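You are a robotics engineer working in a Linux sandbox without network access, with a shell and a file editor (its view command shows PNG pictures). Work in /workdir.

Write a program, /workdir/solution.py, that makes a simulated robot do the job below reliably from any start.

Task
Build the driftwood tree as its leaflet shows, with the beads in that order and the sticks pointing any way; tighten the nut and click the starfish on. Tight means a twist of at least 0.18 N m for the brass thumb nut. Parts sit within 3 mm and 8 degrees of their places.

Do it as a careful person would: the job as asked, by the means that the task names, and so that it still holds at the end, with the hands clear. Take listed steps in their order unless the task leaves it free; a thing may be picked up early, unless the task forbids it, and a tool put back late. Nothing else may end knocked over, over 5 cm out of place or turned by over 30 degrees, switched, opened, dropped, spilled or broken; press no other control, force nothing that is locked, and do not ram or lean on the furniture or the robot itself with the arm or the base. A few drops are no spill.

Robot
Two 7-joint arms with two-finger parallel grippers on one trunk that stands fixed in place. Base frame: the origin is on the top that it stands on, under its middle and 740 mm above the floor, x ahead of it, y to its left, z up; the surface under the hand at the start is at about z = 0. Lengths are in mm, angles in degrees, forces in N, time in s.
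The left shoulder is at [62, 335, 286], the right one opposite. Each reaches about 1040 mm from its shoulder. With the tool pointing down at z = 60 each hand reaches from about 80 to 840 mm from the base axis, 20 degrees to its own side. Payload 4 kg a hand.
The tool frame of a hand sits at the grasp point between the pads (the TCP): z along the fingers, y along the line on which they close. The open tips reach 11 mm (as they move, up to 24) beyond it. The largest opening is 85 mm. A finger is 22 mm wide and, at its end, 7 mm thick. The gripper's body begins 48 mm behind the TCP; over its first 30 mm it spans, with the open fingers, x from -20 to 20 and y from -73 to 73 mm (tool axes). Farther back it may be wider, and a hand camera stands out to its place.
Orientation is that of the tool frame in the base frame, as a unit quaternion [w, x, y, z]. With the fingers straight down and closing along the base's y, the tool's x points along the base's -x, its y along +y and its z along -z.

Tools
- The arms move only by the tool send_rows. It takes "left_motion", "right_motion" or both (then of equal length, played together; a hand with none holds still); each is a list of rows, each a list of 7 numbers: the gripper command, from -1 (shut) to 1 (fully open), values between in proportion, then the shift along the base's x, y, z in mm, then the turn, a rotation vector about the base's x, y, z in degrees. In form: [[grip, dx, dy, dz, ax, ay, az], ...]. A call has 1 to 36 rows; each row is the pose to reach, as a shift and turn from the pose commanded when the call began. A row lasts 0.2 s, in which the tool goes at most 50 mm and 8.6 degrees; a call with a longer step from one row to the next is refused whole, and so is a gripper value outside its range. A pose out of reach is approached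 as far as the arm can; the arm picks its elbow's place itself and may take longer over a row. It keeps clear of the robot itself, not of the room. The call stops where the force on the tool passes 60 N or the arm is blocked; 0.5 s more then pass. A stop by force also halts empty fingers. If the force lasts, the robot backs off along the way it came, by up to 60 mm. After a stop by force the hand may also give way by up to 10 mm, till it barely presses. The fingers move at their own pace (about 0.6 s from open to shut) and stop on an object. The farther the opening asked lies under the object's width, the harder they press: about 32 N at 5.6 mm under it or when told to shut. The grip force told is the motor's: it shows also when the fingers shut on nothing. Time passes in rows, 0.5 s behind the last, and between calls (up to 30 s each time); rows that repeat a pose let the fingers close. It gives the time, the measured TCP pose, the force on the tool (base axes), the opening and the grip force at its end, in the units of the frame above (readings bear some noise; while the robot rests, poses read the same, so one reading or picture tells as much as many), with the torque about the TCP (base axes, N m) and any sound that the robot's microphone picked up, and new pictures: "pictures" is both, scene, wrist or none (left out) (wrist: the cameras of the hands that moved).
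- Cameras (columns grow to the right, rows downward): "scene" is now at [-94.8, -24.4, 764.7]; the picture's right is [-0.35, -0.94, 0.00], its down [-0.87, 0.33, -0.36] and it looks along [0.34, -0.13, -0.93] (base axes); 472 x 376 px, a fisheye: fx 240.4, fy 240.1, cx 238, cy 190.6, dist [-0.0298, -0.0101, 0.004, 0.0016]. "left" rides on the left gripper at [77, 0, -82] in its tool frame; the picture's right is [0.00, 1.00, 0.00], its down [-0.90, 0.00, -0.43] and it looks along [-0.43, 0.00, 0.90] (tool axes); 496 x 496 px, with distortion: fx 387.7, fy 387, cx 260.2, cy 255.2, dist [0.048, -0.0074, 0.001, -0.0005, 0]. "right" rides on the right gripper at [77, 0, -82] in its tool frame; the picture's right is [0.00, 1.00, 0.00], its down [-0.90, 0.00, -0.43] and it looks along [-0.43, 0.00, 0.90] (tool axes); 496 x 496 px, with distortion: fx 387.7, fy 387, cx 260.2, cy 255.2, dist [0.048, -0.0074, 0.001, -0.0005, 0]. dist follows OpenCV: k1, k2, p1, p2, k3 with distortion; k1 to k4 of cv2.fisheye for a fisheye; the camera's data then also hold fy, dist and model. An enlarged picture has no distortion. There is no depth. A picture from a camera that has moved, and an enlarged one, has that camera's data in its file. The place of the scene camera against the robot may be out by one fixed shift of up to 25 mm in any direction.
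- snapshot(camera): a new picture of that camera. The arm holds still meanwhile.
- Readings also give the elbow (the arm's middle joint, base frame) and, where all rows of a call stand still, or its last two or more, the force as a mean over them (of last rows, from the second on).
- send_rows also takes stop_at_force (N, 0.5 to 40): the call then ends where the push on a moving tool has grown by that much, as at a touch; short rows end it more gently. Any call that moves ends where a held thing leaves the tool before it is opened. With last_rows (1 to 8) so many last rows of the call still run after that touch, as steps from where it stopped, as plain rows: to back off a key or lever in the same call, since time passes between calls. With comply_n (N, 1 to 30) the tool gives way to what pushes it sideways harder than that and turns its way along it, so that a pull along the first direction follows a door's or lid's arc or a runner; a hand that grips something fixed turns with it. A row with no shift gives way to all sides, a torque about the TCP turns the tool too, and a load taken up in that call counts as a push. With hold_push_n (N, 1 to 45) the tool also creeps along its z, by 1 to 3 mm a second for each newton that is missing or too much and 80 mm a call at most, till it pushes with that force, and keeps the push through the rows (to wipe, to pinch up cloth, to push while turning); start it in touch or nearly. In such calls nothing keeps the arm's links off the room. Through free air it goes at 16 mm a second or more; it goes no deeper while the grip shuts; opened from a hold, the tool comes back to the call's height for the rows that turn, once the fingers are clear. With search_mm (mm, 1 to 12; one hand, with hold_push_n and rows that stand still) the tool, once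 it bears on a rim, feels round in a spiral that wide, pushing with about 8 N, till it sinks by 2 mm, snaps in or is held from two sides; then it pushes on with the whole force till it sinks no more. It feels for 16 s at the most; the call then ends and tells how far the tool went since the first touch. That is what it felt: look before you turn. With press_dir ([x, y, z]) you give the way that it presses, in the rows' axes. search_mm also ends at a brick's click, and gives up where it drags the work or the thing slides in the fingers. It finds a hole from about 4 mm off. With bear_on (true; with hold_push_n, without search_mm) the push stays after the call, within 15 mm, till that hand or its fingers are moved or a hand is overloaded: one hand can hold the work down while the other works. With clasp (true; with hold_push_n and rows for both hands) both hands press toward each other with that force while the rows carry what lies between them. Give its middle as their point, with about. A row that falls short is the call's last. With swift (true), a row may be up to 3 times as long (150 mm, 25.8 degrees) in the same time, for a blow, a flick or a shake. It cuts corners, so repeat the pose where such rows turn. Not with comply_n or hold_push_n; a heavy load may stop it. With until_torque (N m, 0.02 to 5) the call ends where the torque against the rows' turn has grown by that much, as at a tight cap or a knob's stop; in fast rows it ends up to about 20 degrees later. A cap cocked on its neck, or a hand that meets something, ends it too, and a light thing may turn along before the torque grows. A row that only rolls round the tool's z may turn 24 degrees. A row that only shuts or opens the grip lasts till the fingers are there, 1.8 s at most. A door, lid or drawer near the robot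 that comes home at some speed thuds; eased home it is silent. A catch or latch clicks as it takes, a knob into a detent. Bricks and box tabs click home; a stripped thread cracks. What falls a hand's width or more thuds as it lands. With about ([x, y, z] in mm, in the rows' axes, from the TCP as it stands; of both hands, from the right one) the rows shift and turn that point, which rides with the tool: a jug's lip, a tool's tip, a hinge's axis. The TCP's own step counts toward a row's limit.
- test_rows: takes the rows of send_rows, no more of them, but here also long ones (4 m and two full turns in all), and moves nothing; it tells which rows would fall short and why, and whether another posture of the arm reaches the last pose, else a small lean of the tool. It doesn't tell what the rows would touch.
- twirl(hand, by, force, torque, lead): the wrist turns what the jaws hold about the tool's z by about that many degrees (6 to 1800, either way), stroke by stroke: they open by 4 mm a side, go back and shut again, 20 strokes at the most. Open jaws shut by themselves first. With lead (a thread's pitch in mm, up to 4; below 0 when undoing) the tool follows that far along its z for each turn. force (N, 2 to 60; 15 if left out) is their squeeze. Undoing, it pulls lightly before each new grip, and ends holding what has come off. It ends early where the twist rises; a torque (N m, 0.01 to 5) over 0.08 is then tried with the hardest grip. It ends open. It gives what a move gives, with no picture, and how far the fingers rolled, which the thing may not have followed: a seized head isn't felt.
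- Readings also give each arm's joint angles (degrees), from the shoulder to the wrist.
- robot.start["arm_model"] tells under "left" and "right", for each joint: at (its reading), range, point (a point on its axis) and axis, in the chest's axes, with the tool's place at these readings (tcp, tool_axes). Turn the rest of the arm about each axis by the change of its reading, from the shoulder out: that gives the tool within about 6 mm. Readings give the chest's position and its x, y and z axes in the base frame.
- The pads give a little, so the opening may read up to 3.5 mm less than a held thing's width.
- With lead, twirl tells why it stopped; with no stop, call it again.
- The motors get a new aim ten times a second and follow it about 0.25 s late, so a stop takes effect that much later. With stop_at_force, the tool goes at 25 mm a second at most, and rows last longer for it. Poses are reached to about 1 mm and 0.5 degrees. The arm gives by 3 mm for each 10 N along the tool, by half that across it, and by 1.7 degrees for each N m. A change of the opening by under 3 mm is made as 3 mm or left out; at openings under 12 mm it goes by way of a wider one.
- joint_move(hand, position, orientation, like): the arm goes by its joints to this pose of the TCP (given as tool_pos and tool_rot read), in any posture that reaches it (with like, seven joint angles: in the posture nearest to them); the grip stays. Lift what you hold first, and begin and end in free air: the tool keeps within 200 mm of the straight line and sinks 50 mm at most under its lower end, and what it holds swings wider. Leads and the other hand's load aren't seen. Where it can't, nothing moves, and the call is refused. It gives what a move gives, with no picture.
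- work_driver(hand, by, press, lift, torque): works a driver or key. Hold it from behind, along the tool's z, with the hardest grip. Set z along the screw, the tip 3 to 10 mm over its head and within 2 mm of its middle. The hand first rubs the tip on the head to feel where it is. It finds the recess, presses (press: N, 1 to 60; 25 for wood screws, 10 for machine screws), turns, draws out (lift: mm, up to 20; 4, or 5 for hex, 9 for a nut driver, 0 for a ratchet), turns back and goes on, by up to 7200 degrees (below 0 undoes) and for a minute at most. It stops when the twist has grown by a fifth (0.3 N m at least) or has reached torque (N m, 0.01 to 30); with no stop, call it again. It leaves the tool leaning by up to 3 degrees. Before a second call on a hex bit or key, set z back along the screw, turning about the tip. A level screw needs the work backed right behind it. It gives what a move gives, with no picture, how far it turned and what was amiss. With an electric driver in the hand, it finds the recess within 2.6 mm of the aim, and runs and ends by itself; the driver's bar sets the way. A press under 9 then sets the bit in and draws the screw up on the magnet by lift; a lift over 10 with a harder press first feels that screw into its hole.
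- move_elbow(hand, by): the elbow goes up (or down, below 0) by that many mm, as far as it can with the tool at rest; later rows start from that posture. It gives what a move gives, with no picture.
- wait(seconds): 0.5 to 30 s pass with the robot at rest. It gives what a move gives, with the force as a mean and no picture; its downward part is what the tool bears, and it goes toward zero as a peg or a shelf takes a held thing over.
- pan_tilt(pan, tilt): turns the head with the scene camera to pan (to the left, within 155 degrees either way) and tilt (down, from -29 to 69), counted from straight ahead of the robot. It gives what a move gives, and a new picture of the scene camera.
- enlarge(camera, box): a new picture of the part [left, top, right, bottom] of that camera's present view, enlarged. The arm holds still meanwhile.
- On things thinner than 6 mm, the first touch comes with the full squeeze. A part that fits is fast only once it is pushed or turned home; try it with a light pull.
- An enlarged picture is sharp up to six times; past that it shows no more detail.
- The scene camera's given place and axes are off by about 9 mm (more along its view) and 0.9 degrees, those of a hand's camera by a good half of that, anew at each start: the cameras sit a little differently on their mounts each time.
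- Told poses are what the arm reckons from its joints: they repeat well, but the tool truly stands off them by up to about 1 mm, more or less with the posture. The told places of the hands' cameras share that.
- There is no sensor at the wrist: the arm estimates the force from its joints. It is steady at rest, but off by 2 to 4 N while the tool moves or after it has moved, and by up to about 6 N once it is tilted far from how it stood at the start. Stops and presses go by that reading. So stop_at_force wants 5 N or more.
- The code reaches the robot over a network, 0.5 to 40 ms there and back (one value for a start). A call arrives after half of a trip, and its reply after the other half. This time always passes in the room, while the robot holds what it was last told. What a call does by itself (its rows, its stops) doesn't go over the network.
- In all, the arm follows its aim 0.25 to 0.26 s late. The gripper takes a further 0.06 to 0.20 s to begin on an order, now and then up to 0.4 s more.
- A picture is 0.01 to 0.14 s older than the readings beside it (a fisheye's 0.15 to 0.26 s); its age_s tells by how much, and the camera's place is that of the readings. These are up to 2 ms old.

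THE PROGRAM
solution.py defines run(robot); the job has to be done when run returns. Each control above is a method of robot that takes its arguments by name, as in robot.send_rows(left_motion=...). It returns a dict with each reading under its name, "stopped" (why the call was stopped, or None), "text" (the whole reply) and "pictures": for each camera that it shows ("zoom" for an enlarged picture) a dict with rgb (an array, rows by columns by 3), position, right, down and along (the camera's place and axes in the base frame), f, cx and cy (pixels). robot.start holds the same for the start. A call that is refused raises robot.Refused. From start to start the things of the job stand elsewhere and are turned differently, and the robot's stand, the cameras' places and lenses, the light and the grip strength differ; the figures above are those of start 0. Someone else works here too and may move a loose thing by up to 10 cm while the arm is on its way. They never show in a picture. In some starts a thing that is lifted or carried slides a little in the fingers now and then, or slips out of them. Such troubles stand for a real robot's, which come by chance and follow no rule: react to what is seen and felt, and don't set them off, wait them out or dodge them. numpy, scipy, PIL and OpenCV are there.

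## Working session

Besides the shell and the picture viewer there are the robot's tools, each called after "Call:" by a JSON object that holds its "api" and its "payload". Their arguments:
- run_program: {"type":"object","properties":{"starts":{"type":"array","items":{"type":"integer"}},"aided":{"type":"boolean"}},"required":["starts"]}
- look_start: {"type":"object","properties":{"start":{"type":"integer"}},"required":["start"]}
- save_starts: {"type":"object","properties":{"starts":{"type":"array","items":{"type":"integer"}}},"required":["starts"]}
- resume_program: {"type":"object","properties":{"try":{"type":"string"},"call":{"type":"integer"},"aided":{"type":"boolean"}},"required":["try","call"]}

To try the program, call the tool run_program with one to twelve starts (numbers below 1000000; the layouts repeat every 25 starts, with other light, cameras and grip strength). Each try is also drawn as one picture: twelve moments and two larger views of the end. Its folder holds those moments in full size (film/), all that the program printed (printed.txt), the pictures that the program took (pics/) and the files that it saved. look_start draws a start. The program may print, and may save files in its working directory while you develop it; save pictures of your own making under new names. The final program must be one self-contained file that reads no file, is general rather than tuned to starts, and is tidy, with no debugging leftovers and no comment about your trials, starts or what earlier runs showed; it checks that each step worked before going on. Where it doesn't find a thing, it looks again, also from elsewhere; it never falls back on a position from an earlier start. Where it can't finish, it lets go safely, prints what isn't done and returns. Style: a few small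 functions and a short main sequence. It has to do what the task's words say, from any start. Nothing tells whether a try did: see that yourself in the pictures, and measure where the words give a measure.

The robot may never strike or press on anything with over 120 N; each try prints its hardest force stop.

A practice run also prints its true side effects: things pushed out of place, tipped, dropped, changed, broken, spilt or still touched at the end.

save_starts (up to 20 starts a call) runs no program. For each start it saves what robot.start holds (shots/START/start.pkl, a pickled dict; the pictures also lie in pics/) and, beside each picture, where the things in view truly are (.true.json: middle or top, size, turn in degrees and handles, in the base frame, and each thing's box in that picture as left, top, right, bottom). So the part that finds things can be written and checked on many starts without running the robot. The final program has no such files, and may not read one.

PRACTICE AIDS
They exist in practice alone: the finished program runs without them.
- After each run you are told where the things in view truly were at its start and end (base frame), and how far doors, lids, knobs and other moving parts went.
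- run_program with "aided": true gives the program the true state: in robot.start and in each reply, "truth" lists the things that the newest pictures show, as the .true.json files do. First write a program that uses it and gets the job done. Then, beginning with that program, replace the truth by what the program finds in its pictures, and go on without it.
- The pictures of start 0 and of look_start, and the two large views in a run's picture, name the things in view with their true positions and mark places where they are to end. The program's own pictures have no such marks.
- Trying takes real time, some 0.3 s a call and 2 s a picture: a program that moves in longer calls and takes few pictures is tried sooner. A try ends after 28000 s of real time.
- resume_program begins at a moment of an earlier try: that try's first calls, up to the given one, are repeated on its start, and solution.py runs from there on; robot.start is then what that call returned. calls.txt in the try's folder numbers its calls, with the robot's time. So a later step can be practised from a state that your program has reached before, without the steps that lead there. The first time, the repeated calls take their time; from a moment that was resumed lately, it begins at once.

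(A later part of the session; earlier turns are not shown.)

Call:
{"api": "run_program", "payload": {"starts": [312,307,300,302,308,309,311,313,315,318,319,320]}}

```text
start 312: the program ran to its end; ended at 1080 s after 544 calls; force stops 0; side effects: none; picture: runs/033_start312/film.png
truly, at the start (base frame, mm): stone foot middle [194.0, -411.0, 114.0], turned -4.0 degrees; longest driftwood stick middle [422.0, -101.0, 8.0], turned 65.0 degrees; green sea glass bead middle [505.0, -619.0, 6.0], turned 164.0 degrees; long driftwood stick middle [151.0, -658.0, 8.0], turned 68.0 degrees; blue sea glass bead middle [486.0, -461.0, 6.0], turned -50.0 degrees; longish driftwood stick middle [231.0, -155.0, 8.0], turned -92.0 degrees; white sea glass bead middle [362.0, -649.0, 6.0], turned 90.0 degrees; shortish driftwood stick middle [377.0, -528.0, 8.0], turned -64.0 degrees; brown sea glass bead middle [304.0, -421.0, 6.0], turned 130.0 degrees; short driftwood stick middle [224.0, -305.0, 8.0], turned 176.0 degrees; teal sea glass bead middle [584.0, -643.0, 6.0], turned -175.0 degrees; shortest driftwood stick middle [255.0, -3.0, 8.0], turned 52.0 degrees; brass thumb nut middle [424.0, -314.0, 6.0], turned 99.0 degrees; starfish topper middle [400.0, -393.0, 8.0], turned 86.0 degrees; palm crown middle [445.0, 119.0, 15.0], turned -90.0 degrees; palm crown middle [350.0, 119.0, 15.0], turned -90.0 degrees
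truly, at the end (base frame, mm): stone foot middle [194.0, -411.0, 114.0], turned -4.0 degrees; longest driftwood stick middle [195.0, -411.0, 52.0], turned 121.0 degrees; long driftwood stick middle [194.0, -411.0, 80.0], turned 120.0 degrees; longish driftwood stick middle [193.0, -410.0, 108.0], turned 120.0 degrees; shortish driftwood stick middle [195.0, -410.0, 136.0], turned -60.0 degrees; short driftwood stick middle [193.0, -411.0, 164.0], turned -135.0 degrees; shortest driftwood stick middle [195.0, -409.0, 192.0], turned 60.0 degrees; brass thumb nut middle [194.0, -411.0, 205.0], turned 5.0 degrees; starfish topper middle [194.0, -411.0, 247.0], turned 169.0 degrees
234 joint_move was refused: it found no way there; nothing moved
239 joint_move was refused: it found no way there; nothing moved

start 307: the program ran to its end; ended at 1088 s after 549 calls; force stops 0; side effects: none; picture: runs/033_start307/film.png
truly, at the start (base frame, mm): stone foot middle [337.0, -13.0, 114.0], turned -104.0 degrees; longest driftwood stick middle [446.0, 344.0, 8.0], turned 80.0 degrees; green sea glass bead middle [435.0, -378.0, 6.0], turned 90.0 degrees; long driftwood stick middle [304.0, -226.0, 8.0], turned -90.0 degrees; blue sea glass bead middle [445.0, -299.0, 6.0], turned -37.0 degrees; longish driftwood stick middle [206.0, 204.0, 8.0], turned 64.0 degrees; shortish driftwood stick middle [192.0, -83.0, 8.0], turned 85.0 degrees; short driftwood stick middle [342.0, 181.0, 8.0], turned 130.0 degrees; teal sea glass bead middle [470.0, -63.0, 6.0], turned -92.0 degrees; shortest driftwood stick middle [301.0, 339.0, 8.0], turned -25.0 degrees; brass thumb nut middle [489.0, -170.0, 6.0], turned 87.0 degrees; starfish topper middle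 [402.0, -221.0, 8.0], turned 75.0 degrees; driftwood tree leaflet middle [608.0, 77.0, 133.0], turned -89.0 degrees
truly, at the end (base frame, mm): stone foot middle [337.0, -13.0, 114.0], turned -104.0 degrees; longest driftwood stick middle [338.0, -13.0, 52.0], turned 120.0 degrees; long driftwood stick middle [338.0, -13.0, 80.0], turned -74.0 degrees; longish driftwood stick middle [337.0, -11.0, 108.0], turned 74.0 degrees; shortish driftwood stick middle [337.0, -13.0, 136.0], turned -120.0 degrees; short driftwood stick middle [337.0, -12.0, 164.0], turned 105.0 degrees; shortest driftwood stick middle [338.0, -11.0, 192.0], turned 59.0 degrees; brass thumb nut middle [337.0, -13.0, 205.0], turned 96.0 degrees; starfish topper middle [337.0, -13.0, 247.0], turned -153.0 degrees; palm trunk middle [260.0, 545.0, 37.0], turned -90.0 degrees; palm trunk middle [260.0, 485.0, 37.0], turned -90.0 degrees; palm crown middle [350.0, 519.0, 15.0], turned -90.0 degrees
68 it slipped out of the fingers
464 it slipped out of the fingers

start 300: the program ran to its end; ended at 1136 s after 572 calls; force stops 0; side effects: none; picture: runs/033_start300/film.png
truly, at the start (base frame, mm): stone foot middle [306.0, -57.0, 114.0], turned -87.0 degrees; longest driftwood stick middle [452.0, 123.0, 8.0], turned -81.0 degrees; green sea glass bead middle [451.0, -472.0, 6.0], turned -167.0 degrees; long driftwood stick middle [175.0, -268.0, 8.0], turned 85.0 degrees; longish driftwood stick middle [190.0, 49.0, 8.0], turned -97.0 degrees; white sea glass bead middle [436.0, -225.0, 6.0], turned 9.0 degrees; shortish driftwood stick middle [352.0, -302.0, 8.0], turned 152.0 degrees; short driftwood stick middle [350.0, 241.0, 8.0], turned -74.0 degrees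; shortest driftwood stick middle [152.0, 192.0, 8.0], turned 46.0 degrees; brass thumb nut middle [465.0, -66.0, 6.0], turned 88.0 degrees; starfish topper middle [521.0, -385.0, 8.0], turned -97.0 degrees; driftwood tree leaflet middle [637.0, -60.0, 133.0], turned -89.0 degrees; palm trunk middle [260.0, 385.0, 37.0], turned -90.0 degrees
truly, at the end (base frame, mm): stone foot middle [306.0, -57.0, 114.0], turned -87.0 degrees; longest driftwood stick middle [306.0, -57.0, 52.0], turned -120.0 degrees; long driftwood stick middle [306.0, -57.0, 80.0], turned 60.0 degrees; longish driftwood stick middle [305.0, -57.0, 108.0], turned -120.0 degrees; shortish driftwood stick middle [305.0, -57.0, 136.0], turned 60.0 degrees; short driftwood stick middle [307.0, -58.0, 164.0], turned -60.0 degrees; shortest driftwood stick middle [307.0, -56.0, 192.0], turned 59.0 degrees; brass thumb nut middle [306.0, -57.0, 205.0], turned 55.0 degrees; starfish topper middle [306.0, -57.0, 247.0], turned 154.0 degrees; keeper cottage middle [270.0, 535.0, 19.0], turned -90.0 degrees
386 it is not where it was
487 it slipped out of the fingers

start 302: the program ran to its end; ended at 962 s after 479 calls; force stops 0; side effects: none; picture: runs/033_start302/film.png
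truly, at the start (base frame, mm): stone foot middle [315.0, -27.0, 114.0], turned -49.0 degrees; longest driftwood stick middle [508.0, 240.0, 8.0], turned 163.0 degrees; long driftwood stick middle [294.0, -342.0, 8.0], turned 102.0 degrees; longish driftwood stick middle [277.0, 289.0, 8.0], turned -4.0 degrees; white sea glass bead middle [472.0, -298.0, 6.0], turned -178.0 degrees; shortish driftwood stick middle [142.0, -27.0, 8.0], turned -88.0 degrees; brown sea glass bead middle [558.0, -348.0, 6.0], turned 103.0 degrees; short driftwood stick middle [468.0, 98.0, 8.0], turned -73.0 degrees; teal sea glass bead middle [400.0, -341.0, 6.0], turned -145.0 degrees; shortest driftwood stick middle [159.0, 151.0, 8.0], turned -64.0 degrees; brass thumb nut middle [330.0, 145.0, 6.0], turned 64.0 degrees; starfish topper middle [427.0, -230.0, 8.0], turned -120.0 degrees; driftwood tree leaflet middle [631.0, -63.0, 133.0], turned -90.0 degrees
truly, at the end (base frame, mm): stone foot middle [315.0, -27.0, 114.0], turned -49.0 degrees; longest driftwood stick middle [315.0, -27.0, 52.0], turned -45.0 degrees; long driftwood stick middle [316.0, -27.0, 80.0], turned 135.0 degrees; longish driftwood stick middle [315.0, -27.0, 108.0], turned 135.0 degrees; shortish driftwood stick middle [315.0, -26.0, 136.0], turned -45.0 degrees; short driftwood stick middle [314.0, -28.0, 164.0], turned -135.0 degrees; shortest driftwood stick middle [314.0, -27.0, 192.0], turned -136.0 degrees; brass thumb nut middle [315.0, -27.0, 205.0], turned 14.0 degrees; starfish topper middle [315.0, -27.0, 247.0], turned -47.0 degrees; palm trunk middle [260.0, 495.0, 37.0], turned -90.0 degrees; keeper cottage middle [270.0, 585.0, 19.0], turned -90.0 degrees

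start 308: the program ran to its end; ended at 888 s after 457 calls; force stops 0; side effects: none; picture: runs/033_start308/film.png
truly, at the start (base frame, mm): stone foot middle [280.0, -57.0, 114.0], turned -115.0 degrees; longest driftwood stick middle [490.0, 166.0, 8.0], turned -171.0 degrees; green sea glass bead middle [491.0, -211.0, 6.0], turned 10.0 degrees; long driftwood stick middle [268.0, -277.0, 8.0], turned -92.0 degrees; longish driftwood stick middle [174.0, 126.0, 8.0], turned -111.0 degrees; shortish driftwood stick middle [156.0, -284.0, 8.0], turned -85.0 degrees; short driftwood stick middle [283.0, 208.0, 8.0], turned 75.0 degrees; teal sea glass bead middle [509.0, -377.0, 6.0], turned 0.0 degrees; shortest driftwood stick middle [425.0, -40.0, 8.0], turned -113.0 degrees; brass thumb nut middle [321.0, -258.0, 6.0], turned -125.0 degrees; starfish topper middle [433.0, -371.0, 8.0], turned 50.0 degrees; driftwood tree leaflet middle [635.0, -160.0, 133.0], turned -90.0 degrees
truly, at the end (base frame, mm): stone foot middle [280.0, -57.0, 114.0], turned -115.0 degrees; longest driftwood stick middle [280.0, -57.0, 52.0], turned -45.0 degrees; long driftwood stick middle [281.0, -56.0, 80.0], turned -44.0 degrees; longish driftwood stick middle [280.0, -57.0, 108.0], turned -120.0 degrees; white sea glass bead middle [281.0, -56.0, 122.0], turned 25.0 degrees; shortish driftwood stick middle [156.0, -284.0, 8.0], turned -85.0 degrees; brown sea glass bead middle [424.0, -268.0, 6.0], turned 56.0 degrees; short driftwood stick middle [283.0, 208.0, 8.0], turned 75.0 degrees; teal sea glass bead middle [509.0, -377.0, 6.0], turned 0.0 degrees; shortest driftwood stick middle [425.0, -40.0, 8.0], turned -113.0 degrees; brass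 thumb nut middle [321.0, -258.0, 6.0], turned -125.0 degrees; starfish topper middle [433.0, -371.0, 8.0], turned 50.0 degrees; keeper cottage middle [270.0, 535.0, 19.0], turned -90.0 degrees
245 the right arm did not get through (out of reach)
275 the right arm did not get through (out of reach)
305 the right arm did not get through (out of reach)
335 the right arm did not get through (out of reach)
365 the right arm did not get through (out of reach)
395 the right arm did not get through (out of reach)
425 the right arm did not get through (out of reach)
455 the right arm did not get through (out of reach)
Stopped: the right arm did not get through (out of reach). Not fitted: shortish stick, brown bead, short stick, teal bead, shortest stick, nut, starfish

start 309: the program ran to its end; ended at 1356 s after 676 calls; force stops 0; side effects: none; picture: runs/033_start309/film.png
truly, at the start (base frame, mm): stone foot middle [333.0, 3.0, 114.0], turned -92.0 degrees; longest driftwood stick middle [444.0, 217.0, 8.0], turned 77.0 degrees; green sea glass bead middle [440.0, -126.0, 6.0], turned 174.0 degrees; long driftwood stick middle [193.0, -225.0, 8.0], turned 85.0 degrees; blue sea glass bead middle [406.0, -343.0, 6.0], turned -167.0 degrees; longish driftwood stick middle [220.0, 290.0, 8.0], turned 47.0 degrees; white sea glass bead middle [401.0, -232.0, 6.0], turned 108.0 degrees; shortish driftwood stick middle [522.0, -280.0, 8.0], turned -139.0 degrees; brown sea glass bead middle [333.0, -135.0, 6.0], turned 79.0 degrees; short driftwood stick middle [184.0, -31.0, 8.0], turned 72.0 degrees; teal sea glass bead middle [365.0, 120.0, 6.0], turned -85.0 degrees; shortest driftwood stick middle [275.0, 126.0, 8.0], turned 169.0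 degrees; brass thumb nut middle [452.0, 25.0, 6.0], turned 10.0 degrees; starfish topper middle [315.0, -222.0, 8.0], turned -39.0 degrees; driftwood tree leaflet middle [631.0, 10.0, 133.0], turned -90.0 degrees
truly, at the end (base frame, mm): stone foot middle [333.0, 3.0, 114.0], turned -92.0 degrees; longest driftwood stick middle [333.0, 3.0, 52.0], turned 45.0 degrees; long driftwood stick middle [333.0, 2.0, 80.0], turned 150.0 degrees; longish driftwood stick middle [333.0, 4.0, 108.0], turned 44.0 degrees; shortish driftwood stick middle [333.0, 3.0, 136.0], turned -30.0 degrees; short driftwood stick middle [333.0, 1.0, 164.0], turned -45.0 degrees; shortest driftwood stick middle [333.0, 2.0, 192.0], turned -62.0 degrees; brass thumb nut middle [333.0, 3.0, 205.0], turned -39.0 degrees; starfish topper middle [535.0, -183.0, 22.0], turned -111.0 degrees; palm trunk middle [260.0, 545.0, 37.0], turned -90.0 degrees; palm trunk middle [260.0, 485.0, 37.0], turned -90.0 degrees; palm crown middle [350.0, 519.0, 15.0], turned -90.0 degrees
431 it slipped out of the fingers
470 the fingers did not close on it
504 it is not where it was
538 it is not where it was
572 it is not where it was
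606 it is not where it was
640 it is not where it was
674 it is not where it was
Stopped: it is not where it was. Not fitted: starfish

start 311: the program ran to its end; ended at 2153 s after 1062 calls; force stops 0; side effects: dw star on the floor; picture: runs/033_start311/film.png
truly, at the start (base frame, mm): stone foot middle [207.0, -71.0, 114.0], turned -84.0 degrees; longest driftwood stick middle [352.0, 19.0, 8.0], turned -91.0 degrees; green sea glass bead middle [397.0, -230.0, 6.0], turned -38.0 degrees; long driftwood stick middle [250.0, -281.0, 8.0], turned 112.0 degrees; blue sea glass bead middle [337.0, -193.0, 6.0], turned 77.0 degrees; longish driftwood stick middle [281.0, 100.0, 8.0], turned -72.0 degrees; white sea glass bead middle [419.0, -138.0, 6.0], turned -109.0 degrees; shortish driftwood stick middle [376.0, -428.0, 8.0], turned 4.0 degrees; brown sea glass bead middle [436.0, -362.0, 6.0], turned -36.0 degrees; short driftwood stick middle [397.0, 234.0, 8.0], turned 59.0 degrees; teal sea glass bead middle [362.0, -303.0, 6.0], turned -176.0 degrees; shortest driftwood stick middle [154.0, 103.0, 8.0], turned -87.0 degrees; brass thumb nut middle [428.0, -44.0, 6.0], turned 59.0 degrees; starfish topper middle [616.0, -311.0, 8.0], turned -4.0 degrees; driftwood tree leaflet middle [614.0, 33.0, 133.0], turned -93.0 degrees; palm crown middle [445.0, 419.0, 15.0], turned -90.0 degrees
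truly, at the end (base frame, mm): stone foot middle [164.0, -37.0, 114.0], turned -84.0 degrees; longest driftwood stick middle [164.0, -38.0, 52.0], turned 15.0 degrees; long driftwood stick middle [164.0, -37.0, 80.0], turned 15.0 degrees; longish driftwood stick middle [165.0, -38.0, 108.0], turned -15.0 degrees; shortish driftwood stick middle [164.0, -39.0, 136.0], turned 165.0 degrees; short driftwood stick middle [163.0, -37.0, 164.0], turned -166.0 degrees; shortest driftwood stick middle [163.0, -38.0, 192.0], turned -150.0 degrees; brass thumb nut middle [164.0, -37.0, 205.0], turned 51.0 degrees; keeper cottage middle [270.0, 535.0, 19.0], turned -90.0 degrees
33 the rod's tip is not where it was
103 joint_move was refused: it found no way there; nothing moved
161 no arm finds a free way there
255 it slipped out of the fingers
616 it slipped out of the fingers
657 the right arm did not get through (out of reach)
676 it slipped out of the fingers
753 it is not in sight
831 it is not in sight
908 it is not in sight
984 it is not in sight
1061 it is not in sight
Stopped: it is not in sight. Not fitted: starfish

start 313: the program ran to its end; ended at 1204 s after 610 calls; force stops 0; side effects: none; picture: runs/033_start313/film.png
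truly, at the start (base frame, mm): stone foot middle [309.0, 28.0, 114.0], turned -96.0 degrees; longest driftwood stick middle [107.0, 101.0, 8.0], turned 94.0 degrees; green sea glass bead middle [379.0, 132.0, 6.0], turned -121.0 degrees; long driftwood stick middle [300.0, -92.0, 8.0], turned -171.0 degrees; blue sea glass bead middle [207.0, -281.0, 6.0], turned -71.0 degrees; longish driftwood stick middle [497.0, 320.0, 8.0], turned -93.0 degrees; white sea glass bead middle [274.0, -367.0, 6.0], turned -53.0 degrees; shortish driftwood stick middle [434.0, -293.0, 8.0], turned 88.0 degrees; brown sea glass bead middle [511.0, -279.0, 6.0], turned 34.0 degrees; short driftwood stick middle [291.0, 212.0, 8.0], turned -97.0 degrees; teal sea glass bead middle [248.0, -180.0, 6.0], turned 30.0 degrees; shortest driftwood stick middle [248.0, 408.0, 8.0], turned -158.0 degrees; brass thumb nut middle [489.0, 39.0, 6.0], turned -145.0 degrees; starfish topper middle [456.0, -136.0, 8.0], turned -73.0 degrees; driftwood tree leaflet middle [635.0, 13.0, 133.0], turned -90.0 degrees
truly, at the end (base frame, mm): stone foot middle [247.0, 11.0, 114.0], turned -96.0 degrees; longest driftwood stick middle [247.0, 11.0, 52.0], turned -164.0 degrees; long driftwood stick middle [246.0, 12.0, 80.0], turned 30.0 degrees; longish driftwood stick middle [246.0, 10.0, 108.0], turned -150.0 degrees; shortish driftwood stick middle [246.0, 12.0, 136.0], turned 30.0 degrees; short driftwood stick middle [246.0, 11.0, 164.0], turned 179.0 degrees; shortest driftwood stick middle [248.0, 10.0, 192.0], turned -45.0 degrees; brass thumb nut middle [247.0, 11.0, 205.0], turned -172.0 degrees; starfish topper middle [247.0, 11.0, 247.0], turned -45.0 degrees; palm trunk middle [260.0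, 545.0, 37.0], turned -90.0 degrees; palm trunk middle [260.0, 485.0, 37.0], turned -90.0 degrees; palm crown middle [350.0, 519.0, 15.0], turned -90.0 degrees
34 the rod's tip is not where it was
171 the fingers met something
379 it slipped out of the fingers
509 it slipped out of the fingers

start 315: the program ran to its end; ended at 954 s after 468 calls; force stops 0; side effects: none; picture: runs/033_start315/film.png
truly, at the start (base frame, mm): stone foot middle [391.0, -83.0, 114.0], turned 95.0 degrees; longest driftwood stick middle [439.0, 152.0, 8.0], turned -64.0 degrees; long driftwood stick middle [264.0, -125.0, 8.0], turned 76.0 degrees; longish driftwood stick middle [124.0, 12.0, 8.0], turned 90.0 degrees; white sea glass bead middle [505.0, -15.0, 6.0], turned -64.0 degrees; shortish driftwood stick middle [367.0, -347.0, 8.0], turned -18.0 degrees; short driftwood stick middle [335.0, 128.0, 8.0], turned -89.0 degrees; teal sea glass bead middle [498.0, -343.0, 6.0], turned -26.0 degrees; shortest driftwood stick middle [239.0, 217.0, 8.0], turned -11.0 degrees; brass thumb nut middle [286.0, 125.0, 6.0], turned -166.0 degrees; starfish topper middle [416.0, -225.0, 8.0], turned 154.0 degrees; driftwood tree leaflet middle [642.0, -42.0, 133.0], turned -90.0 degrees; palm trunk middle [260.0, 435.0, 37.0], turned -90.0 degrees; palm crown middle [445.0, 469.0, 15.0], turned -90.0 degrees; palm crown middle [350.0, 469.0, 15.0], turned -90.0 degrees
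truly, at the end (base frame, mm): stone foot middle [390.0, -83.0, 114.0], turned 95.0 degrees; longest driftwood stick middle [390.0, -83.0, 52.0], turned -60.0 degrees; long driftwood stick middle [391.0, -84.0, 80.0], turned 164.0 degrees; longish driftwood stick middle [390.0, -83.0, 108.0], turned 150.0 degrees; shortish driftwood stick middle [391.0, -83.0, 136.0], turned -135.0 degrees; short driftwood stick middle [390.0, -84.0, 164.0], turned -120.0 degrees; shortest driftwood stick middle [391.0, -82.0, 192.0], turned 59.0 degrees; brass thumb nut middle [390.0, -83.0, 205.0], turned 158.0 degrees; starfish topper middle [390.0, -83.0, 247.0], turned -24.0 degrees; palm trunk middle [260.0, 495.0, 37.0], turned -90.0 degrees; keeper cottage middle [270.0, 585.0, 19.0], turned -90.0 degrees

start 318: the program ran to its end; ended at 1035 s after 498 calls; force stops 0; side effects: none; picture: runs/033_start318/film.png
truly, at the start (base frame, mm): stone foot middle [396.0, -15.0, 114.0], turned -37.0 degrees; longest driftwood stick middle [154.0, 122.0, 8.0], turned 178.0 degrees; green sea glass bead middle [169.0, -308.0, 6.0], turned -152.0 degrees; long driftwood stick middle [372.0, -164.0, 8.0], turned -10.0 degrees; blue sea glass bead middle [304.0, -280.0, 6.0], turned 114.0 degrees; longish driftwood stick middle [252.0, 247.0, 8.0], turned 162.0 degrees; white sea glass bead middle [363.0, -297.0, 6.0], turned -157.0 degrees; shortish driftwood stick middle [119.0, -204.0, 8.0], turned 79.0 degrees; brown sea glass bead middle [534.0, -277.0, 6.0], turned 115.0 degrees; short driftwood stick middle [388.0, 207.0, 8.0], turned 77.0 degrees; shortest driftwood stick middle [551.0, 333.0, 8.0], turned 107.0 degrees; brass thumb nut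 middle [471.0, 247.0, 6.0], turned 155.0 degrees; starfish topper middle [196.0, -23.0, 8.0], turned 142.0 degrees; driftwood tree leaflet middle [624.0, 28.0, 133.0], turned -92.0 degrees
truly, at the end (base frame, mm): stone foot middle [396.0, -15.0, 114.0], turned -37.0 degrees; longest driftwood stick middle [395.0, -15.0, 52.0], turned -74.0 degrees; long driftwood stick middle [396.0, -15.0, 80.0], turned -105.0 degrees; longish driftwood stick middle [395.0, -15.0, 108.0], turned 120.0 degrees; shortish driftwood stick middle [396.0, -15.0, 136.0], turned -75.0 degrees; short driftwood stick middle [396.0, -14.0, 164.0], turned 75.0 degrees; shortest driftwood stick middle [396.0, -14.0, 192.0], turned 60.0 degrees; brass thumb nut middle [396.0, -15.0, 205.0], turned 104.0 degrees; starfish topper middle [396.0, -15.0, 247.0], turned 100.0 degrees; palm trunk middle [260.0, 545.0, 37.0], turned -90.0 degrees; palm trunk middle [260.0, 485.0, 37.0], turned -90.0 degrees
69 it slipped out of the fingers
97 joint_move was refused: it found no way there; nothing moved
108 joint_move was refused: it found no way there; nothing moved
112 joint_move was refused: it found no way there; nothing moved
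113 joint_move was refused: it found no way there; nothing moved
117 joint_move was refused: it found no way there; nothing moved

start 319: the program ran to its end; ended at 677 s after 326 calls; force stops 0; side effects: none; picture: runs/033_start319/film.png
truly, at the start (base frame, mm): stone foot middle [298.0, -62.0, 114.0], turned 37.0 degrees; longest driftwood stick middle [534.0, 188.0, 8.0], turned -20.0 degrees; green sea glass bead middle [390.0, -372.0, 6.0], turned 125.0 degrees; long driftwood stick middle [179.0, -360.0, 8.0], turned 78.0 degrees; longish driftwood stick middle [151.0, 199.0, 8.0], turned -128.0 degrees; white sea glass bead middle [479.0, -271.0, 6.0], turned -50.0 degrees; shortish driftwood stick middle [267.0, -268.0, 8.0], turned 97.0 degrees; brown sea glass bead middle [484.0, -393.0, 6.0], turned 80.0 degrees; short driftwood stick middle [441.0, -24.0, 8.0], turned -71.0 degrees; shortest driftwood stick middle [318.0, 99.0, 8.0], turned 20.0 degrees; starfish topper middle [375.0, -236.0, 8.0], turned 53.0 degrees; driftwood tree leaflet middle [632.0, -140.0, 133.0], turned -88.0 degrees
truly, at the end (base frame, mm): stone foot middle [298.0, -62.0, 114.0], turned 37.0 degrees; longest driftwood stick middle [299.0, -62.0, 52.0], turned 151.0 degrees; green sea glass bead middle [298.0, -62.0, 66.0], turned 152.0 degrees; long driftwood stick middle [179.0, -360.0, 8.0], turned 78.0 degrees; blue sea glass bead middle [270.0, -459.0, 6.0], turned 45.0 degrees; longish driftwood stick middle [151.0, 199.0, 8.0], turned -128.0 degrees; white sea glass bead middle [479.0, -271.0, 6.0], turned -50.0 degrees; shortish driftwood stick middle [267.0, -268.0, 8.0], turned 97.0 degrees; brown sea glass bead middle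 [484.0, -393.0, 6.0], turned 80.0 degrees; short driftwood stick middle [441.0, -24.0, 8.0], turned -71.0 degrees; teal sea glass bead middle [386.0, -312.0, 6.0], turned 23.0 degrees; shortest driftwood stick middle [318.0, 99.0, 8.0], turned 20.0 degrees; starfish topper middle [375.0, -236.0, 8.0], turned 53.0 degrees; keeper cottage middle [270.0, 535.0, 19.0], turned -90.0 degrees
114 the right arm did not get through (out of reach)
144 the right arm did not get through (out of reach)
174 the right arm did not get through (out of reach)
204 the right arm did not get through (out of reach)
234 the right arm did not get through (out of reach)
264 the right arm did not get through (out of reach)
294 the right arm did not get through (out of reach)
324 the right arm did not get through (out of reach)
Stopped: the right arm did not get through (out of reach). Not fitted: long stick, blue bead, longish stick, white bead, shortish stick, brown bead, short stick, teal bead, shortest stick, nut, starfish

start 320: the program ran to its end; ended at 932 s after 463 calls; force stops 0; side effects: none; picture: runs/033_start320/film.png
truly, at the start (base frame, mm): stone foot middle [350.0, -4.0, 114.0], turned 92.0 degrees; longest driftwood stick middle [421.0, 329.0, 8.0], turned 104.0 degrees; long driftwood stick middle [268.0, -175.0, 8.0], turned -13.0 degrees; blue sea glass bead middle [446.0, -174.0, 6.0], turned -73.0 degrees; longish driftwood stick middle [327.0, 140.0, 8.0], turned 15.0 degrees; white sea glass bead middle [598.0, -209.0, 6.0], turned 49.0 degrees; shortish driftwood stick middle [171.0, 111.0, 8.0], turned -116.0 degrees; brown sea glass bead middle [514.0, -241.0, 6.0], turned -150.0 degrees; short driftwood stick middle [187.0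, 222.0, 8.0], turned 8.0 degrees; shortest driftwood stick middle [335.0, 356.0, 8.0], turned -68.0 degrees; brass thumb nut middle [446.0, 184.0, 6.0], turned 170.0 degrees; starfish topper middle [412.0, -269.0, 8.0], turned -38.0 degrees; driftwood tree leaflet middle [612.0, 70.0, 133.0], turned -82.0 degrees; palm crown middle [445.0, 519.0, 15.0], turned -90.0 degrees; palm crown middle [350.0, 519.0, 15.0], turned -90.0 degrees; palm trunk middle [260.0, 485.0, 37.0], turned -90.0 degrees
truly, at the end (base frame, mm): stone foot middle [350.0, -4.0, 114.0], turned 92.0 degrees; longest driftwood stick middle [350.0, -3.0, 52.0], turned -150.0 degrees; long driftwood stick middle [350.0, -4.0, 80.0], turned -29.0 degrees; longish driftwood stick middle [350.0, -4.0, 108.0], turned -61.0 degrees; shortish driftwood stick middle [348.0, -4.0, 136.0], turned 120.0 degrees; short driftwood stick middle [350.0, -3.0, 164.0], turned 60.0 degrees; shortest driftwood stick middle [350.0, -5.0, 192.0], turned -61.0 degrees; brass thumb nut middle [350.0, -4.0, 205.0], turned 137.0 degrees; starfish topper middle [350.0, -4.0, 247.0], turned -152.0 degrees; palm trunk middle [260.0, 545.0, 37.0], turned -90.0 degrees; palm trunk middle [260.0, 485.0, 37.0], turned -90.0 degrees
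```

```bash
cd /workdir; cat dev/ctx.sh; W=260 dev/ctx.sh 033_start308 245 14 6; echo ------; W=260 dev/ctx.sh 033_start319 114 14 6
```

```text
#!/bin/bash
# ctx.sh RUN N [before] [after]: dev.txt lines round call N
f=/workdir/runs/$1/dev.txt; n=$(grep -n "^$2 " $f | head -1 | cut -d: -f1); sed -n "$((n-${3:-8})),$((n+${4:-2}))p" $f | sed -E 's/<(_go|go|persist|fetch)//g; s/ +/ /g; s/\[ /[/g; s/; the commanded pose.*//; s/stopped in row ([0-9]+) \([a-z]+ hand\): /R\1 /; s/the force on the tool changed by as much as was asked/TOUCH/; s/ t [0-9.]+//' | cut -c1-${W:-170}
 rod off -0.2 0.4
 hole off 0.1 -0.1
234 l move<start_on_rod<thread<fit [289.3 -47.1 272. ] w 22.9 F [-0.9 2.3 -1.9] q [6 32 -33 98 -35 68 117] 
235 l move<start_on_rod<thread<fit [289.4 -47.2 257.1] w 22.9 F [-0.6 1.4 -0.4] q [6 33 -33 99 -35 66 118] 
236 l lower<start_on_rod<thread<fit [289.6 -47.2 244.9] w 22.9 F [-2.9 1.7 -0.3] q [6 35 -32 100 -35 65 119] 
237 l lower<thread<fit [289.4 -46.7 141.2] w 22.9 F [-1. 1.4 1.6] q [8 46 -31 105 -35 52 129] 
238 l set_opening<let_go<thread<fit [289.4 -46.7 141.2] w 52.4 F [-1. 1.4 1.6] q [8 46 -31 105 -35 52 129] 
239 l move<thread<fit [301.4 -35.2 155.5] w 52.7 F [-2.5 2. -1.6] q [6 44 -30 104 -34 56 128] 
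240 l move<rise<thread<fit [300.5 -35. 360.4] w 52.4 F [-1.1 2.7 -1.1] q [4 26 -33 88 -36 82 109] 
 top share white bead 83.3
 stance right cost 1.6 head 273.0 tilt 41.7 [155.2 -274.5 26.1] [-11 21 -106 113 14 115 171]
242 l hop<swing<park [330.1 560.5 459.4] w 52.4 F [0.1 -0.4 1.2] q [-49 -10 2 93 -13 76 32] 
243 r hop<swing<pick [155.2 -274.8 359.5] w 41.9 F [1.4 1.6 -0.4] q [-6 25 -103 112 16 116 167] 
244 r set_opening<pick<thread<fit [155.3 -274.6 360.3] w 85.1 F [1.3 2.1 -0.1] q [-6 25 -103 112 16 116 167] 
245 r move<pick<thread<fit [155. -274.8 312.7] w 85.1 F [-0.2 2.7 -0.5] q [1 29 -97 119 18 108 161] right hand out of reach, approached as far as the arm can: row 2 (row 2: the arm would meet the robot's body; short by 5.0 mm and 0.0 degrees)
 SETBACK the right arm did not get through (out of reach)
246 l set_opening<let_go<recover [330.3 560.3 459.6] w 68.4 F [0. -0.3 1.2] q [-49 -10 2 93 -13 76 32] 
247 r set_opening<let_go<recover [155. -274.7 313. ] w 85.1 F [-0.2 2.9 -0.6] q [1 29 -97 119 18 108 162] 
248 r move<rise<recover [155.1 -274. 359.9] w 85.1 F [1.5 1.5 -0.9] q [-5 27 -104 112 16 116 164] 
249 l set_opening<tour<survey<recover [330.3 560.3 459.5] w 85.1 F [0.1 -0.4 1.1] q [-49 -10 2 93 -13 76 32] 
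 stance left cost 0.2 head -20.0 tilt 25 [230. 330. 450.] [-6 -36 7 106 -9 88 31]
------
101 r move<locate_rod<thread<fit [350.3 -75.6 266.5] w 22.7 F [-1.9 1.4 0. ] q [-22 42 -54 94 -15 75 112] 
 rod off -0.1 0.3
 hole off 3.1 0.6
104 r move<start_on_rod<thread<fit [304. -68.1 272.1] w 22.7 F [-3.7 1. -0.4] q [-24 37 -57 103 -18 70 112] 
105 r move<start_on_rod<thread<fit [303.9 -67.3 256.4] w 22.7 F [-2.7 0.8 -0.5] q [-23 39 -56 104 -18 68 114] 
106 r lower<start_on_rod<thread<fit [304. -67.2 244.7] w 22.7 F [-3.5 0.8 -0.7] q [-23 40 -56 105 -17 66 114] 
107 r lower<thread<fit [303.9 -67.6 84.9] w 22.7 F [-3. 2.5 0.3] q [-17 58 -46 111 -10 46 123] 
108 r set_opening<let_go<thread<fit [303.8 -67.6 84.8] w 52.8 F [-3.2 2.3 0.4] q [-17 58 -46 111 -10 46 123] 
109 r move<thread<fit [316.3 -79.3 100.1] w 52.8 F [-3.1 2. -0.2] q [-18 56 -46 109 -9 51 122] 
110 r move<rise<thread<fit [315.8 -79.2 360.2] w 52.8 F [-2.3 1.6 -0.2] q [-27 31 -59 92 -22 85 108] 
 top share green bead 83.3
 stance right cost 2.4 head 77.6 tilt 50 [177.6 -370.2 24.8] [17 -11 83 118 -20 103 142]
112 r hop<swing<pick [177.8 -370.1 359.8] w 52.8 F [-3.1 -0.9 0.9] q [14 -13 80 119 -18 102 141] 
113 r set_opening<pick<thread<fit [177.9 -370.1 359.8] w 85.1 F [-3.1 -0.9 0.9] q [14 -13 80 119 -18 102 141] 
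114 r move<pick<thread<fit [177.4 -370.4 323.6] w 85.1 F [-2.1 1.1 1. ] q [36 -44 74 124 -7 86 105] right hand out of reach, approached as far as the arm can: row 2 (row 2: the arm would meet the robot's body; short by 17.0 mm and 0.0 degrees)
 SETBACK the right arm did not get through (out of reach)
115 l set_opening<let_go<recover [329.9 560. 460. ] w 85.1 F [-0.9 -0.5 1.4] q [-50 -10 2 93 -13 76 32] 
116 r set_opening<let_go<recover [177.5 -370.4 323.8] w 85.1 F [-2.1 1. 0.9] q [36 -43 74 124 -7 86 105] 
117 r move<rise<recover [177.5 -369.8 359.9] w 85.1 F [-2.4 -0.1 1.5] q [34 -42 68 119 -10 91 102] 
118 l set_opening<tour<survey<recover [329.9 560. 459.9] w 85.1 F [-0.8 -0.4 1.4] q [-50 -10 2 93 -13 76 32] 
 stance left cost 0.2 head -20.0 tilt 25 [230. 330. 450.] [-6 -36 7 106 -9 88 31]
```

```bash
cd /workdir; for r in 033_start308 033_start319; do grep -B4 "SETBACK" runs/$r/dev.txt | grep -E "stance|out of reach" | cut -c1-230 | sed -E 's/ +/ /g'; echo; done; cat dev/t_state.py; cat dev/t_plan.py
```

```text
245 r move<pick<fetch<thread<fit t 447.0 [ 155. -274.8 312.7] w 85.1 F [-0.2 2.7 -0.5] q [ 1 29 -97 119 18 108 161] right hand out of reach, approached as far as the arm can: row 2 (row 2: the arm would meet the robot's body
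 SETBACK the right arm did not get through (out of reach)
 stance right cost 3.5 head 273.1 tilt 41.7 [ 155.7 -275.2 26.1] [ -11 21 -106 113 14 115 171]
275 r move<pick<fetch<thread<fit t 509.6 [ 155.7 -275.8 312.4] w 85.1 F [ 0.5 2.1 -0.3] q [ 1 29 -97 119 18 108 162] right hand out of reach, approached as far as the arm can: row 2 (row 2: the arm would meet the robot's body
 SETBACK the right arm did not get through (out of reach)
 stance right cost 5.5 head 272.9 tilt 41.7 [ 155.7 -274.7 26.1] [ -11 21 -106 113 14 115 171]
305 r move<pick<fetch<thread<fit t 571.6 [ 155.7 -275. 311.4] w 85.1 F [0.4 1.2 1.6] q [ 2 29 -97 119 18 108 161] right hand out of reach, approached as far as the arm can: row 2 (row 2: the arm would meet the robot's body; s
 SETBACK the right arm did not get through (out of reach)
 stance right cost 7.6 head 273.1 tilt 41.7 [ 155.3 -275. 26.1] [ -11 21 -106 113 14 115 171]
335 r move<pick<fetch<thread<fit t 633.4 [ 155.4 -275.8 313.9] w 85.1 F [1.5 1.2 1.6] q [ 1 29 -98 119 18 108 162] right hand out of reach, approached as far as the arm can: row 2 (row 2: the arm would meet the robot's body; s
 SETBACK the right arm did not get through (out of reach)
 stance right cost 9.5 head 273.0 tilt 41.7 [ 156.3 -274.5 26.1] [ -11 21 -106 113 14 115 171]
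365 r move<pick<fetch<thread<fit t 695.4 [ 156.1 -275. 309.8] w 85.1 F [1.9 1.2 1. ] q [ 1 29 -97 119 18 108 162] right hand out of reach, approached as far as the arm can: row 3 (row 3: the arm would meet the robot's body; s
 SETBACK the right arm did not get through (out of reach)
 stance right cost 11.6 head 273.0 tilt 41.7 [ 155.5 -274.9 26.1] [ -11 21 -106 113 14 115 171]
395 r move<pick<fetch<thread<fit t 757.1 [ 156. -274.7 312.9] w 85.1 F [2.2 3. 0.8] q [ 1 29 -97 119 18 108 162] right hand out of reach, approached as far as the arm can: row 2 (row 2: the arm would meet the robot's body; s
 SETBACK the right arm did not get through (out of reach)
 stance right cost 13.5 head 272.9 tilt 41.7 [ 155.7 -275.2 26.1] [ -11 21 -106 113 14 115 171]
425 r move<pick<fetch<thread<fit t 818.1 [ 155.8 -275.5 312.7] w 85.1 F [1.4 1.3 0.8] q [ 1 29 -97 119 18 108 162] right hand out of reach, approached as far as the arm can: row 2 (row 2: the arm would meet the robot's body; s
 SETBACK the right arm did not get through (out of reach)
 stance right cost 15.5 head 272.8 tilt 41.7 [ 155.9 -275.4 26.1] [ -12 21 -106 113 14 115 171]
455 r move<pick<fetch<thread<fit t 879.5 [ 156.2 -275.3 312.7] w 85.1 F [0.6 0.9 0.5] q [ 1 29 -97 119 18 108 161] right hand out of reach, approached as far as the arm can: row 2 (row 2: the arm would meet the robot's body; s
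 SETBACK the right arm did not get through (out of reach)

 stance right cost 2.4 head 77.6 tilt 50 [ 177.6 -370.2 24.8] [ 17 -11 83 118 -20 103 142]
114 r move<pick<fetch<thread<fit t 231.4 [ 177.4 -370.4 323.6] w 85.1 F [-2.1 1.1 1. ] q [ 36 -44 74 124 -7 86 105] right hand out of reach, approached as far as the arm can: row 2 (row 2: the arm would meet the robot's body
 SETBACK the right arm did not get through (out of reach)
 stance right cost 3.1 head 257.6 tilt 50 [ 182.5 -348.9 24.8] [ -44 -11 -85 118 20 103 -142]
144 r move<pick<fetch<thread<fit t 294.6 [ 182.5 -349.5 280.2] w 85.1 F [-0.5 -0.2 -1.8] q [-125 -8 -170 128 24 89 -157] right hand out of reach, approached as far as the arm can: row 4 (row 4: the arm would meet the robot
 SETBACK the right arm did not get through (out of reach)
 stance right cost 3.3 head 437.5 tilt 50.0 [ 177.3 -370. 24.8] [ 17 -11 83 118 -20 103 142]
174 r move<pick<fetch<thread<fit t 354.4 [ 177. -370. 323.7] w 85.1 F [-0.9 -0.7 2.7] q [ 36 -44 74 124 -7 86 105] right hand out of reach, approached as far as the arm can: row 2 (row 2: the arm would meet the robot's body
 SETBACK the right arm did not get through (out of reach)
 stance right cost 3.7 head 257.6 tilt 50.0 [ 182.9 -348.7 24.8] [ -44 -11 -85 118 20 103 -142]
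204 r move<pick<fetch<thread<fit t 418.1 [ 182.9 -349. 279.5] w 85.1 F [ 0.3 0.7 -0.9] q [-123 -8 -167 128 24 89 -156] right hand out of reach, approached as far as the arm can: row 4 (row 4: the arm would meet the robot
 SETBACK the right arm did not get through (out of reach)
 stance right cost 5.3 head 77.7 tilt 50.0 [ 177.8 -370. 24.8] [ 17 -11 83 118 -20 103 142]
234 r move<pick<fetch<thread<fit t 478.1 [ 177.5 -369.6 321.9] w 85.1 F [-2.5 1.1 1.3] q [ 36 -44 74 124 -7 86 105] right hand out of reach, approached as far as the arm can: row 2 (row 2: the arm would meet the robot's body
 SETBACK the right arm did not get through (out of reach)
 stance right cost 5.7 head 257.6 tilt 50.0 [ 182.4 -348.9 24.8] [ -44 -11 -85 118 20 103 -142]
264 r move<pick<fetch<thread<fit t 542.2 [ 181.9 -348.9 280.5] w 85.1 F [ 0.6 0.9 -0.5] q [-124 -8 -168 128 24 89 -156] right hand out of reach, approached as far as the arm can: row 4 (row 4: the arm would meet the robot
 SETBACK the right arm did not get through (out of reach)
 stance right cost 7.3 head 77.5 tilt 50.0 [ 177.4 -369.7 24.8] [ 17 -11 83 118 -20 103 142]
294 r move<pick<fetch<thread<fit t 602.1 [ 177.6 -370.1 323.5] w 85.1 F [-2.5 -0.1 2.4] q [ 36 -44 74 124 -7 86 105] right hand out of reach, approached as far as the arm can: row 2 (row 2: the arm would meet the robot's body
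 SETBACK the right arm did not get through (out of reach)
 stance right cost 7.7 head 257.6 tilt 50.0 [ 182.4 -348.5 24.8] [ -44 -11 -85 118 20 103 -142]
324 r move<pick<fetch<thread<fit t 666.1 [ 182.1 -349.1 280.3] w 85.1 F [-0.4 0.3 -0.1] q [-124 -8 -168 128 24 89 -156] right hand out of reach, approached as far as the arm can: row 4 (row 4: the arm would meet the robot
 SETBACK the right arm did not get through (out of reach)

# offline: load RUN's state.pkl into a fake bench
import sys
RUN=sys.argv[1]; sys.argv=['x']
exec(open('/workdir/dev/t_plan.py').read().split("if __name__")[0])
np.set_printoptions(precision=0,suppress=True,linewidth=200)
s=pickle.load(open(f'/workdir/runs/{RUN}/state.pkl','rb')); P={p.name:p for p in ORDER}
R=Fake(); b=Bench(R)
b.fitted={P[k]:v for k,v in s['fitted'].items()}; b.loose={P[k]:Place(*v) for k,v in s['loose'].items()}; b.foot=Place(*s['foot'])
b.scenery=ROBOT+[Block(m,t) for m,t in s['scenery'][3:]]; b.edge=Block(s['edge'],0)
def draw():
    H=np.zeros((MAP_CELLS,)*2)
    for k in b.around(None): H=np.maximum(H,(k.distance==0)*min(k.top+40,300))
    im=cv2.applyColorMap(np.uint8(H*255/300),cv2.COLORMAP_JET); im[b.edge.distance==0]//=2
    cv2.imwrite('/workdir/dev/m.png',cv2.resize(im[100:460][::-1,::-1],None,fx=2,fy=2,interpolation=0))
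def why(part):
  pl=b.loose[part]; blocks=b.around(part); print(pl)
  for hand in b.hands:
   for skew in (0,180):
    for tilt in (0,25,50):
        axes=attitude(pl.heading+skew,tilt); pos=at_height(pl.xy,0)-axes@grasp_point(part,tilt)
        places=np.linspace(at_height(pos,360),pos,6)
        joints=solve_arm(hand.side,(places-310*axes[:,2])[:,None],axes,SWIVELS)
        gaps=[hand_gap([k],hand_spheres(49),places,axes).min() for k in blocks]
        print(hand.name,skew,tilt,'gap',np.argmin(gaps),round(min(gaps)),'jm',joint_margin(joints).min(0).max().round(),'arm',clearance(blocks+[OTHER_ARM[hand.side]],follow_arm(hand.side,joints)[2],55).min(0).max().round())
# offline planning run on true layouts with an ideal robot: t_plan.py [layouts]
import sys,glob,json,pickle,time; sys.path.insert(0,'/workdir/dev')
exec(''.join(open(f).read() for f in sorted(glob.glob('/workdir/dev/src/[a-y]_*.py'))))
def dbg(*a): pass
def tname(n): return n.replace(' driftwood','').replace(' sea glass','').replace('brass thumb ','').replace(' topper','')
def truth(n):
    T={}
    for f in glob.glob(f'/workdir/shots/{n}/pics/*.true.json'):
        for x in json.load(open(f))['things']: T[tname(x['name'])+(str(x['centre']) if 'palm' in x['name'] else '')]=x
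    for f in glob.glob(f'/workdir/runs/00[89]_start{100+n}/log.pkl'):
        for k,x in pickle.load(open(f,'rb'))[-1][1].items(): T.setdefault(tname(k),x)
    return T
class Fake:
    class Refused(Exception): pass
    def __init__(s):
        s.st={}; s.calls=0
        for n,sd in(('left',1),('right',-1)):
            p=np.array([330,sd*560,460.]); a=attitude(sd*20,25); j=e=solve_arm(sd,p-310*a[:,2],a,np.array(0.)); s.st[n]=dict(p=p,a=a,j=j,e=e,w=85,sd=sd,sw=0.)
        s.start=s.reply()
    def reply(s):
        r=dict(stopped=None,text='',time=0); s.calls+=1
        for n,x in s.st.items():
            r.update({n+'_tool_rot':np.roll(Rotation.from_matrix(x['a']).as_quat(),1),n+'_tool_pos':x['p'],n+'_joint angles':x['j'],n+'_wrist_force':[0,0,0],n+'_gripper_width':x['w'],n+'_elbow':x['e']})
        return r
    def joint_move(s,hand,position,orientation,like):
        x=s.st[hand]; x['p']=np.array(position); x['a']=Rotation.from_quat(np.roll(orientation,-1)).as_matrix()
        sw=np.arange(-180,180,1.); j=e=solve_arm(x['sd'],x['p']-310*x['a'][:,2],x['a'],sw); i=np.argmin(abs(j-like)[:,3:].max(-1)); x['j'],x['sw']=np.array(like),sw[i]
        return s.reply()
    def send_rows(s,**k):
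        n='left' if 'left_motion' in k else 'right'; row=np.array(k[n+'_motion'][-1]); x=s.st[n]
        x['p']=x['p']+row[1:4]; x['a']=Rotation.from_rotvec(row[4:],degrees=True).as_matrix()@x['a']
        x['j']=solve_arm(x['sd'],x['p']-310*x['a'][:,2],x['a'],np.array(x['sw'])); x['w']=max((row[0]+1)*42.5,s.width)
        return s.reply()
    width=0
def setup(n):
    T=truth(n); xy=lambda k:np.array(T[k]['centre'][:2]); R=Fake(); b=Bench(R); lf='driftwood tree leaflet'
    b.scenery=ROBOT+[Block(corners(xy(lf),T[lf]['yaw'],420,193*(1-k/10)),265*(k+1)/10) for k in range(10)]+[Block(corners(xy(k),0,T[k]['size'][0],T[k]['size'][1]),90) for k in T if 'palm' in k]
    b.foot=Place(xy('stone foot'),T['stone foot']['yaw']); b.loose={p:(Place(xy(p.name),T[p.name]['yaw']) if p is not STAR else Place(xy(p.name)+15*unit(T[p.name]['yaw']+90),T[p.name]['yaw']+90)) for p in ORDER if p.name in T}
    top=np.zeros((MAP_CELLS,)*2,bool); c0,c1=map_cells(np.array([20,-820])),map_cells(np.array([760,460])); top[c0[0]:c1[0],c0[1]:c1[1]]=True; b.edge=Block(~top,0)
    return R,b
sight_part=lambda hand,part,place:(place.xy,0)
sight_rod=lambda hand,xy,half:(None,xy)
find_rings=lambda v,c,r:c[:2]
tops_the_tree=lambda *a:True
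Hand.look=lambda *a:None
if __name__=='__main__':
  go0=Bench.go; log=[]
  def go(s,st): log.append(st); return go0(s,st)
  Bench.go=go
  for n in map(int,sys.argv[1:]) if sys.argv[1:] else range(25):
    R,b=setup(n); out=[]; t0=time.time()
    for p in ORDER:
        if p not in b.loose: out.append('?'); b.fitted[p]=0; continue
        R.width=p.width-2; log.clear()
        try: h=fetch(b,p); st=rod_stance(b,h,p); b.go(st); h.load=None; b.fitted[p]=st.heading; ok=''
        except Setback as e:
            ok='**'+str(e)[:12]+'**'; b.fitted[p]=0; b.loose.pop(p,None)
            for h in b.hands: h.load=None
        out.append((log[-1].hand.name[0] if len(log)==2 and not ok else '/'.join('%s%d:%.0f'%(s.hand.name[0],s.tilt,s.cost) for s in log))+ok)
    print(n,' '.join(out),'%ds'%(time.time()-t0),R.calls,flush=True)
```

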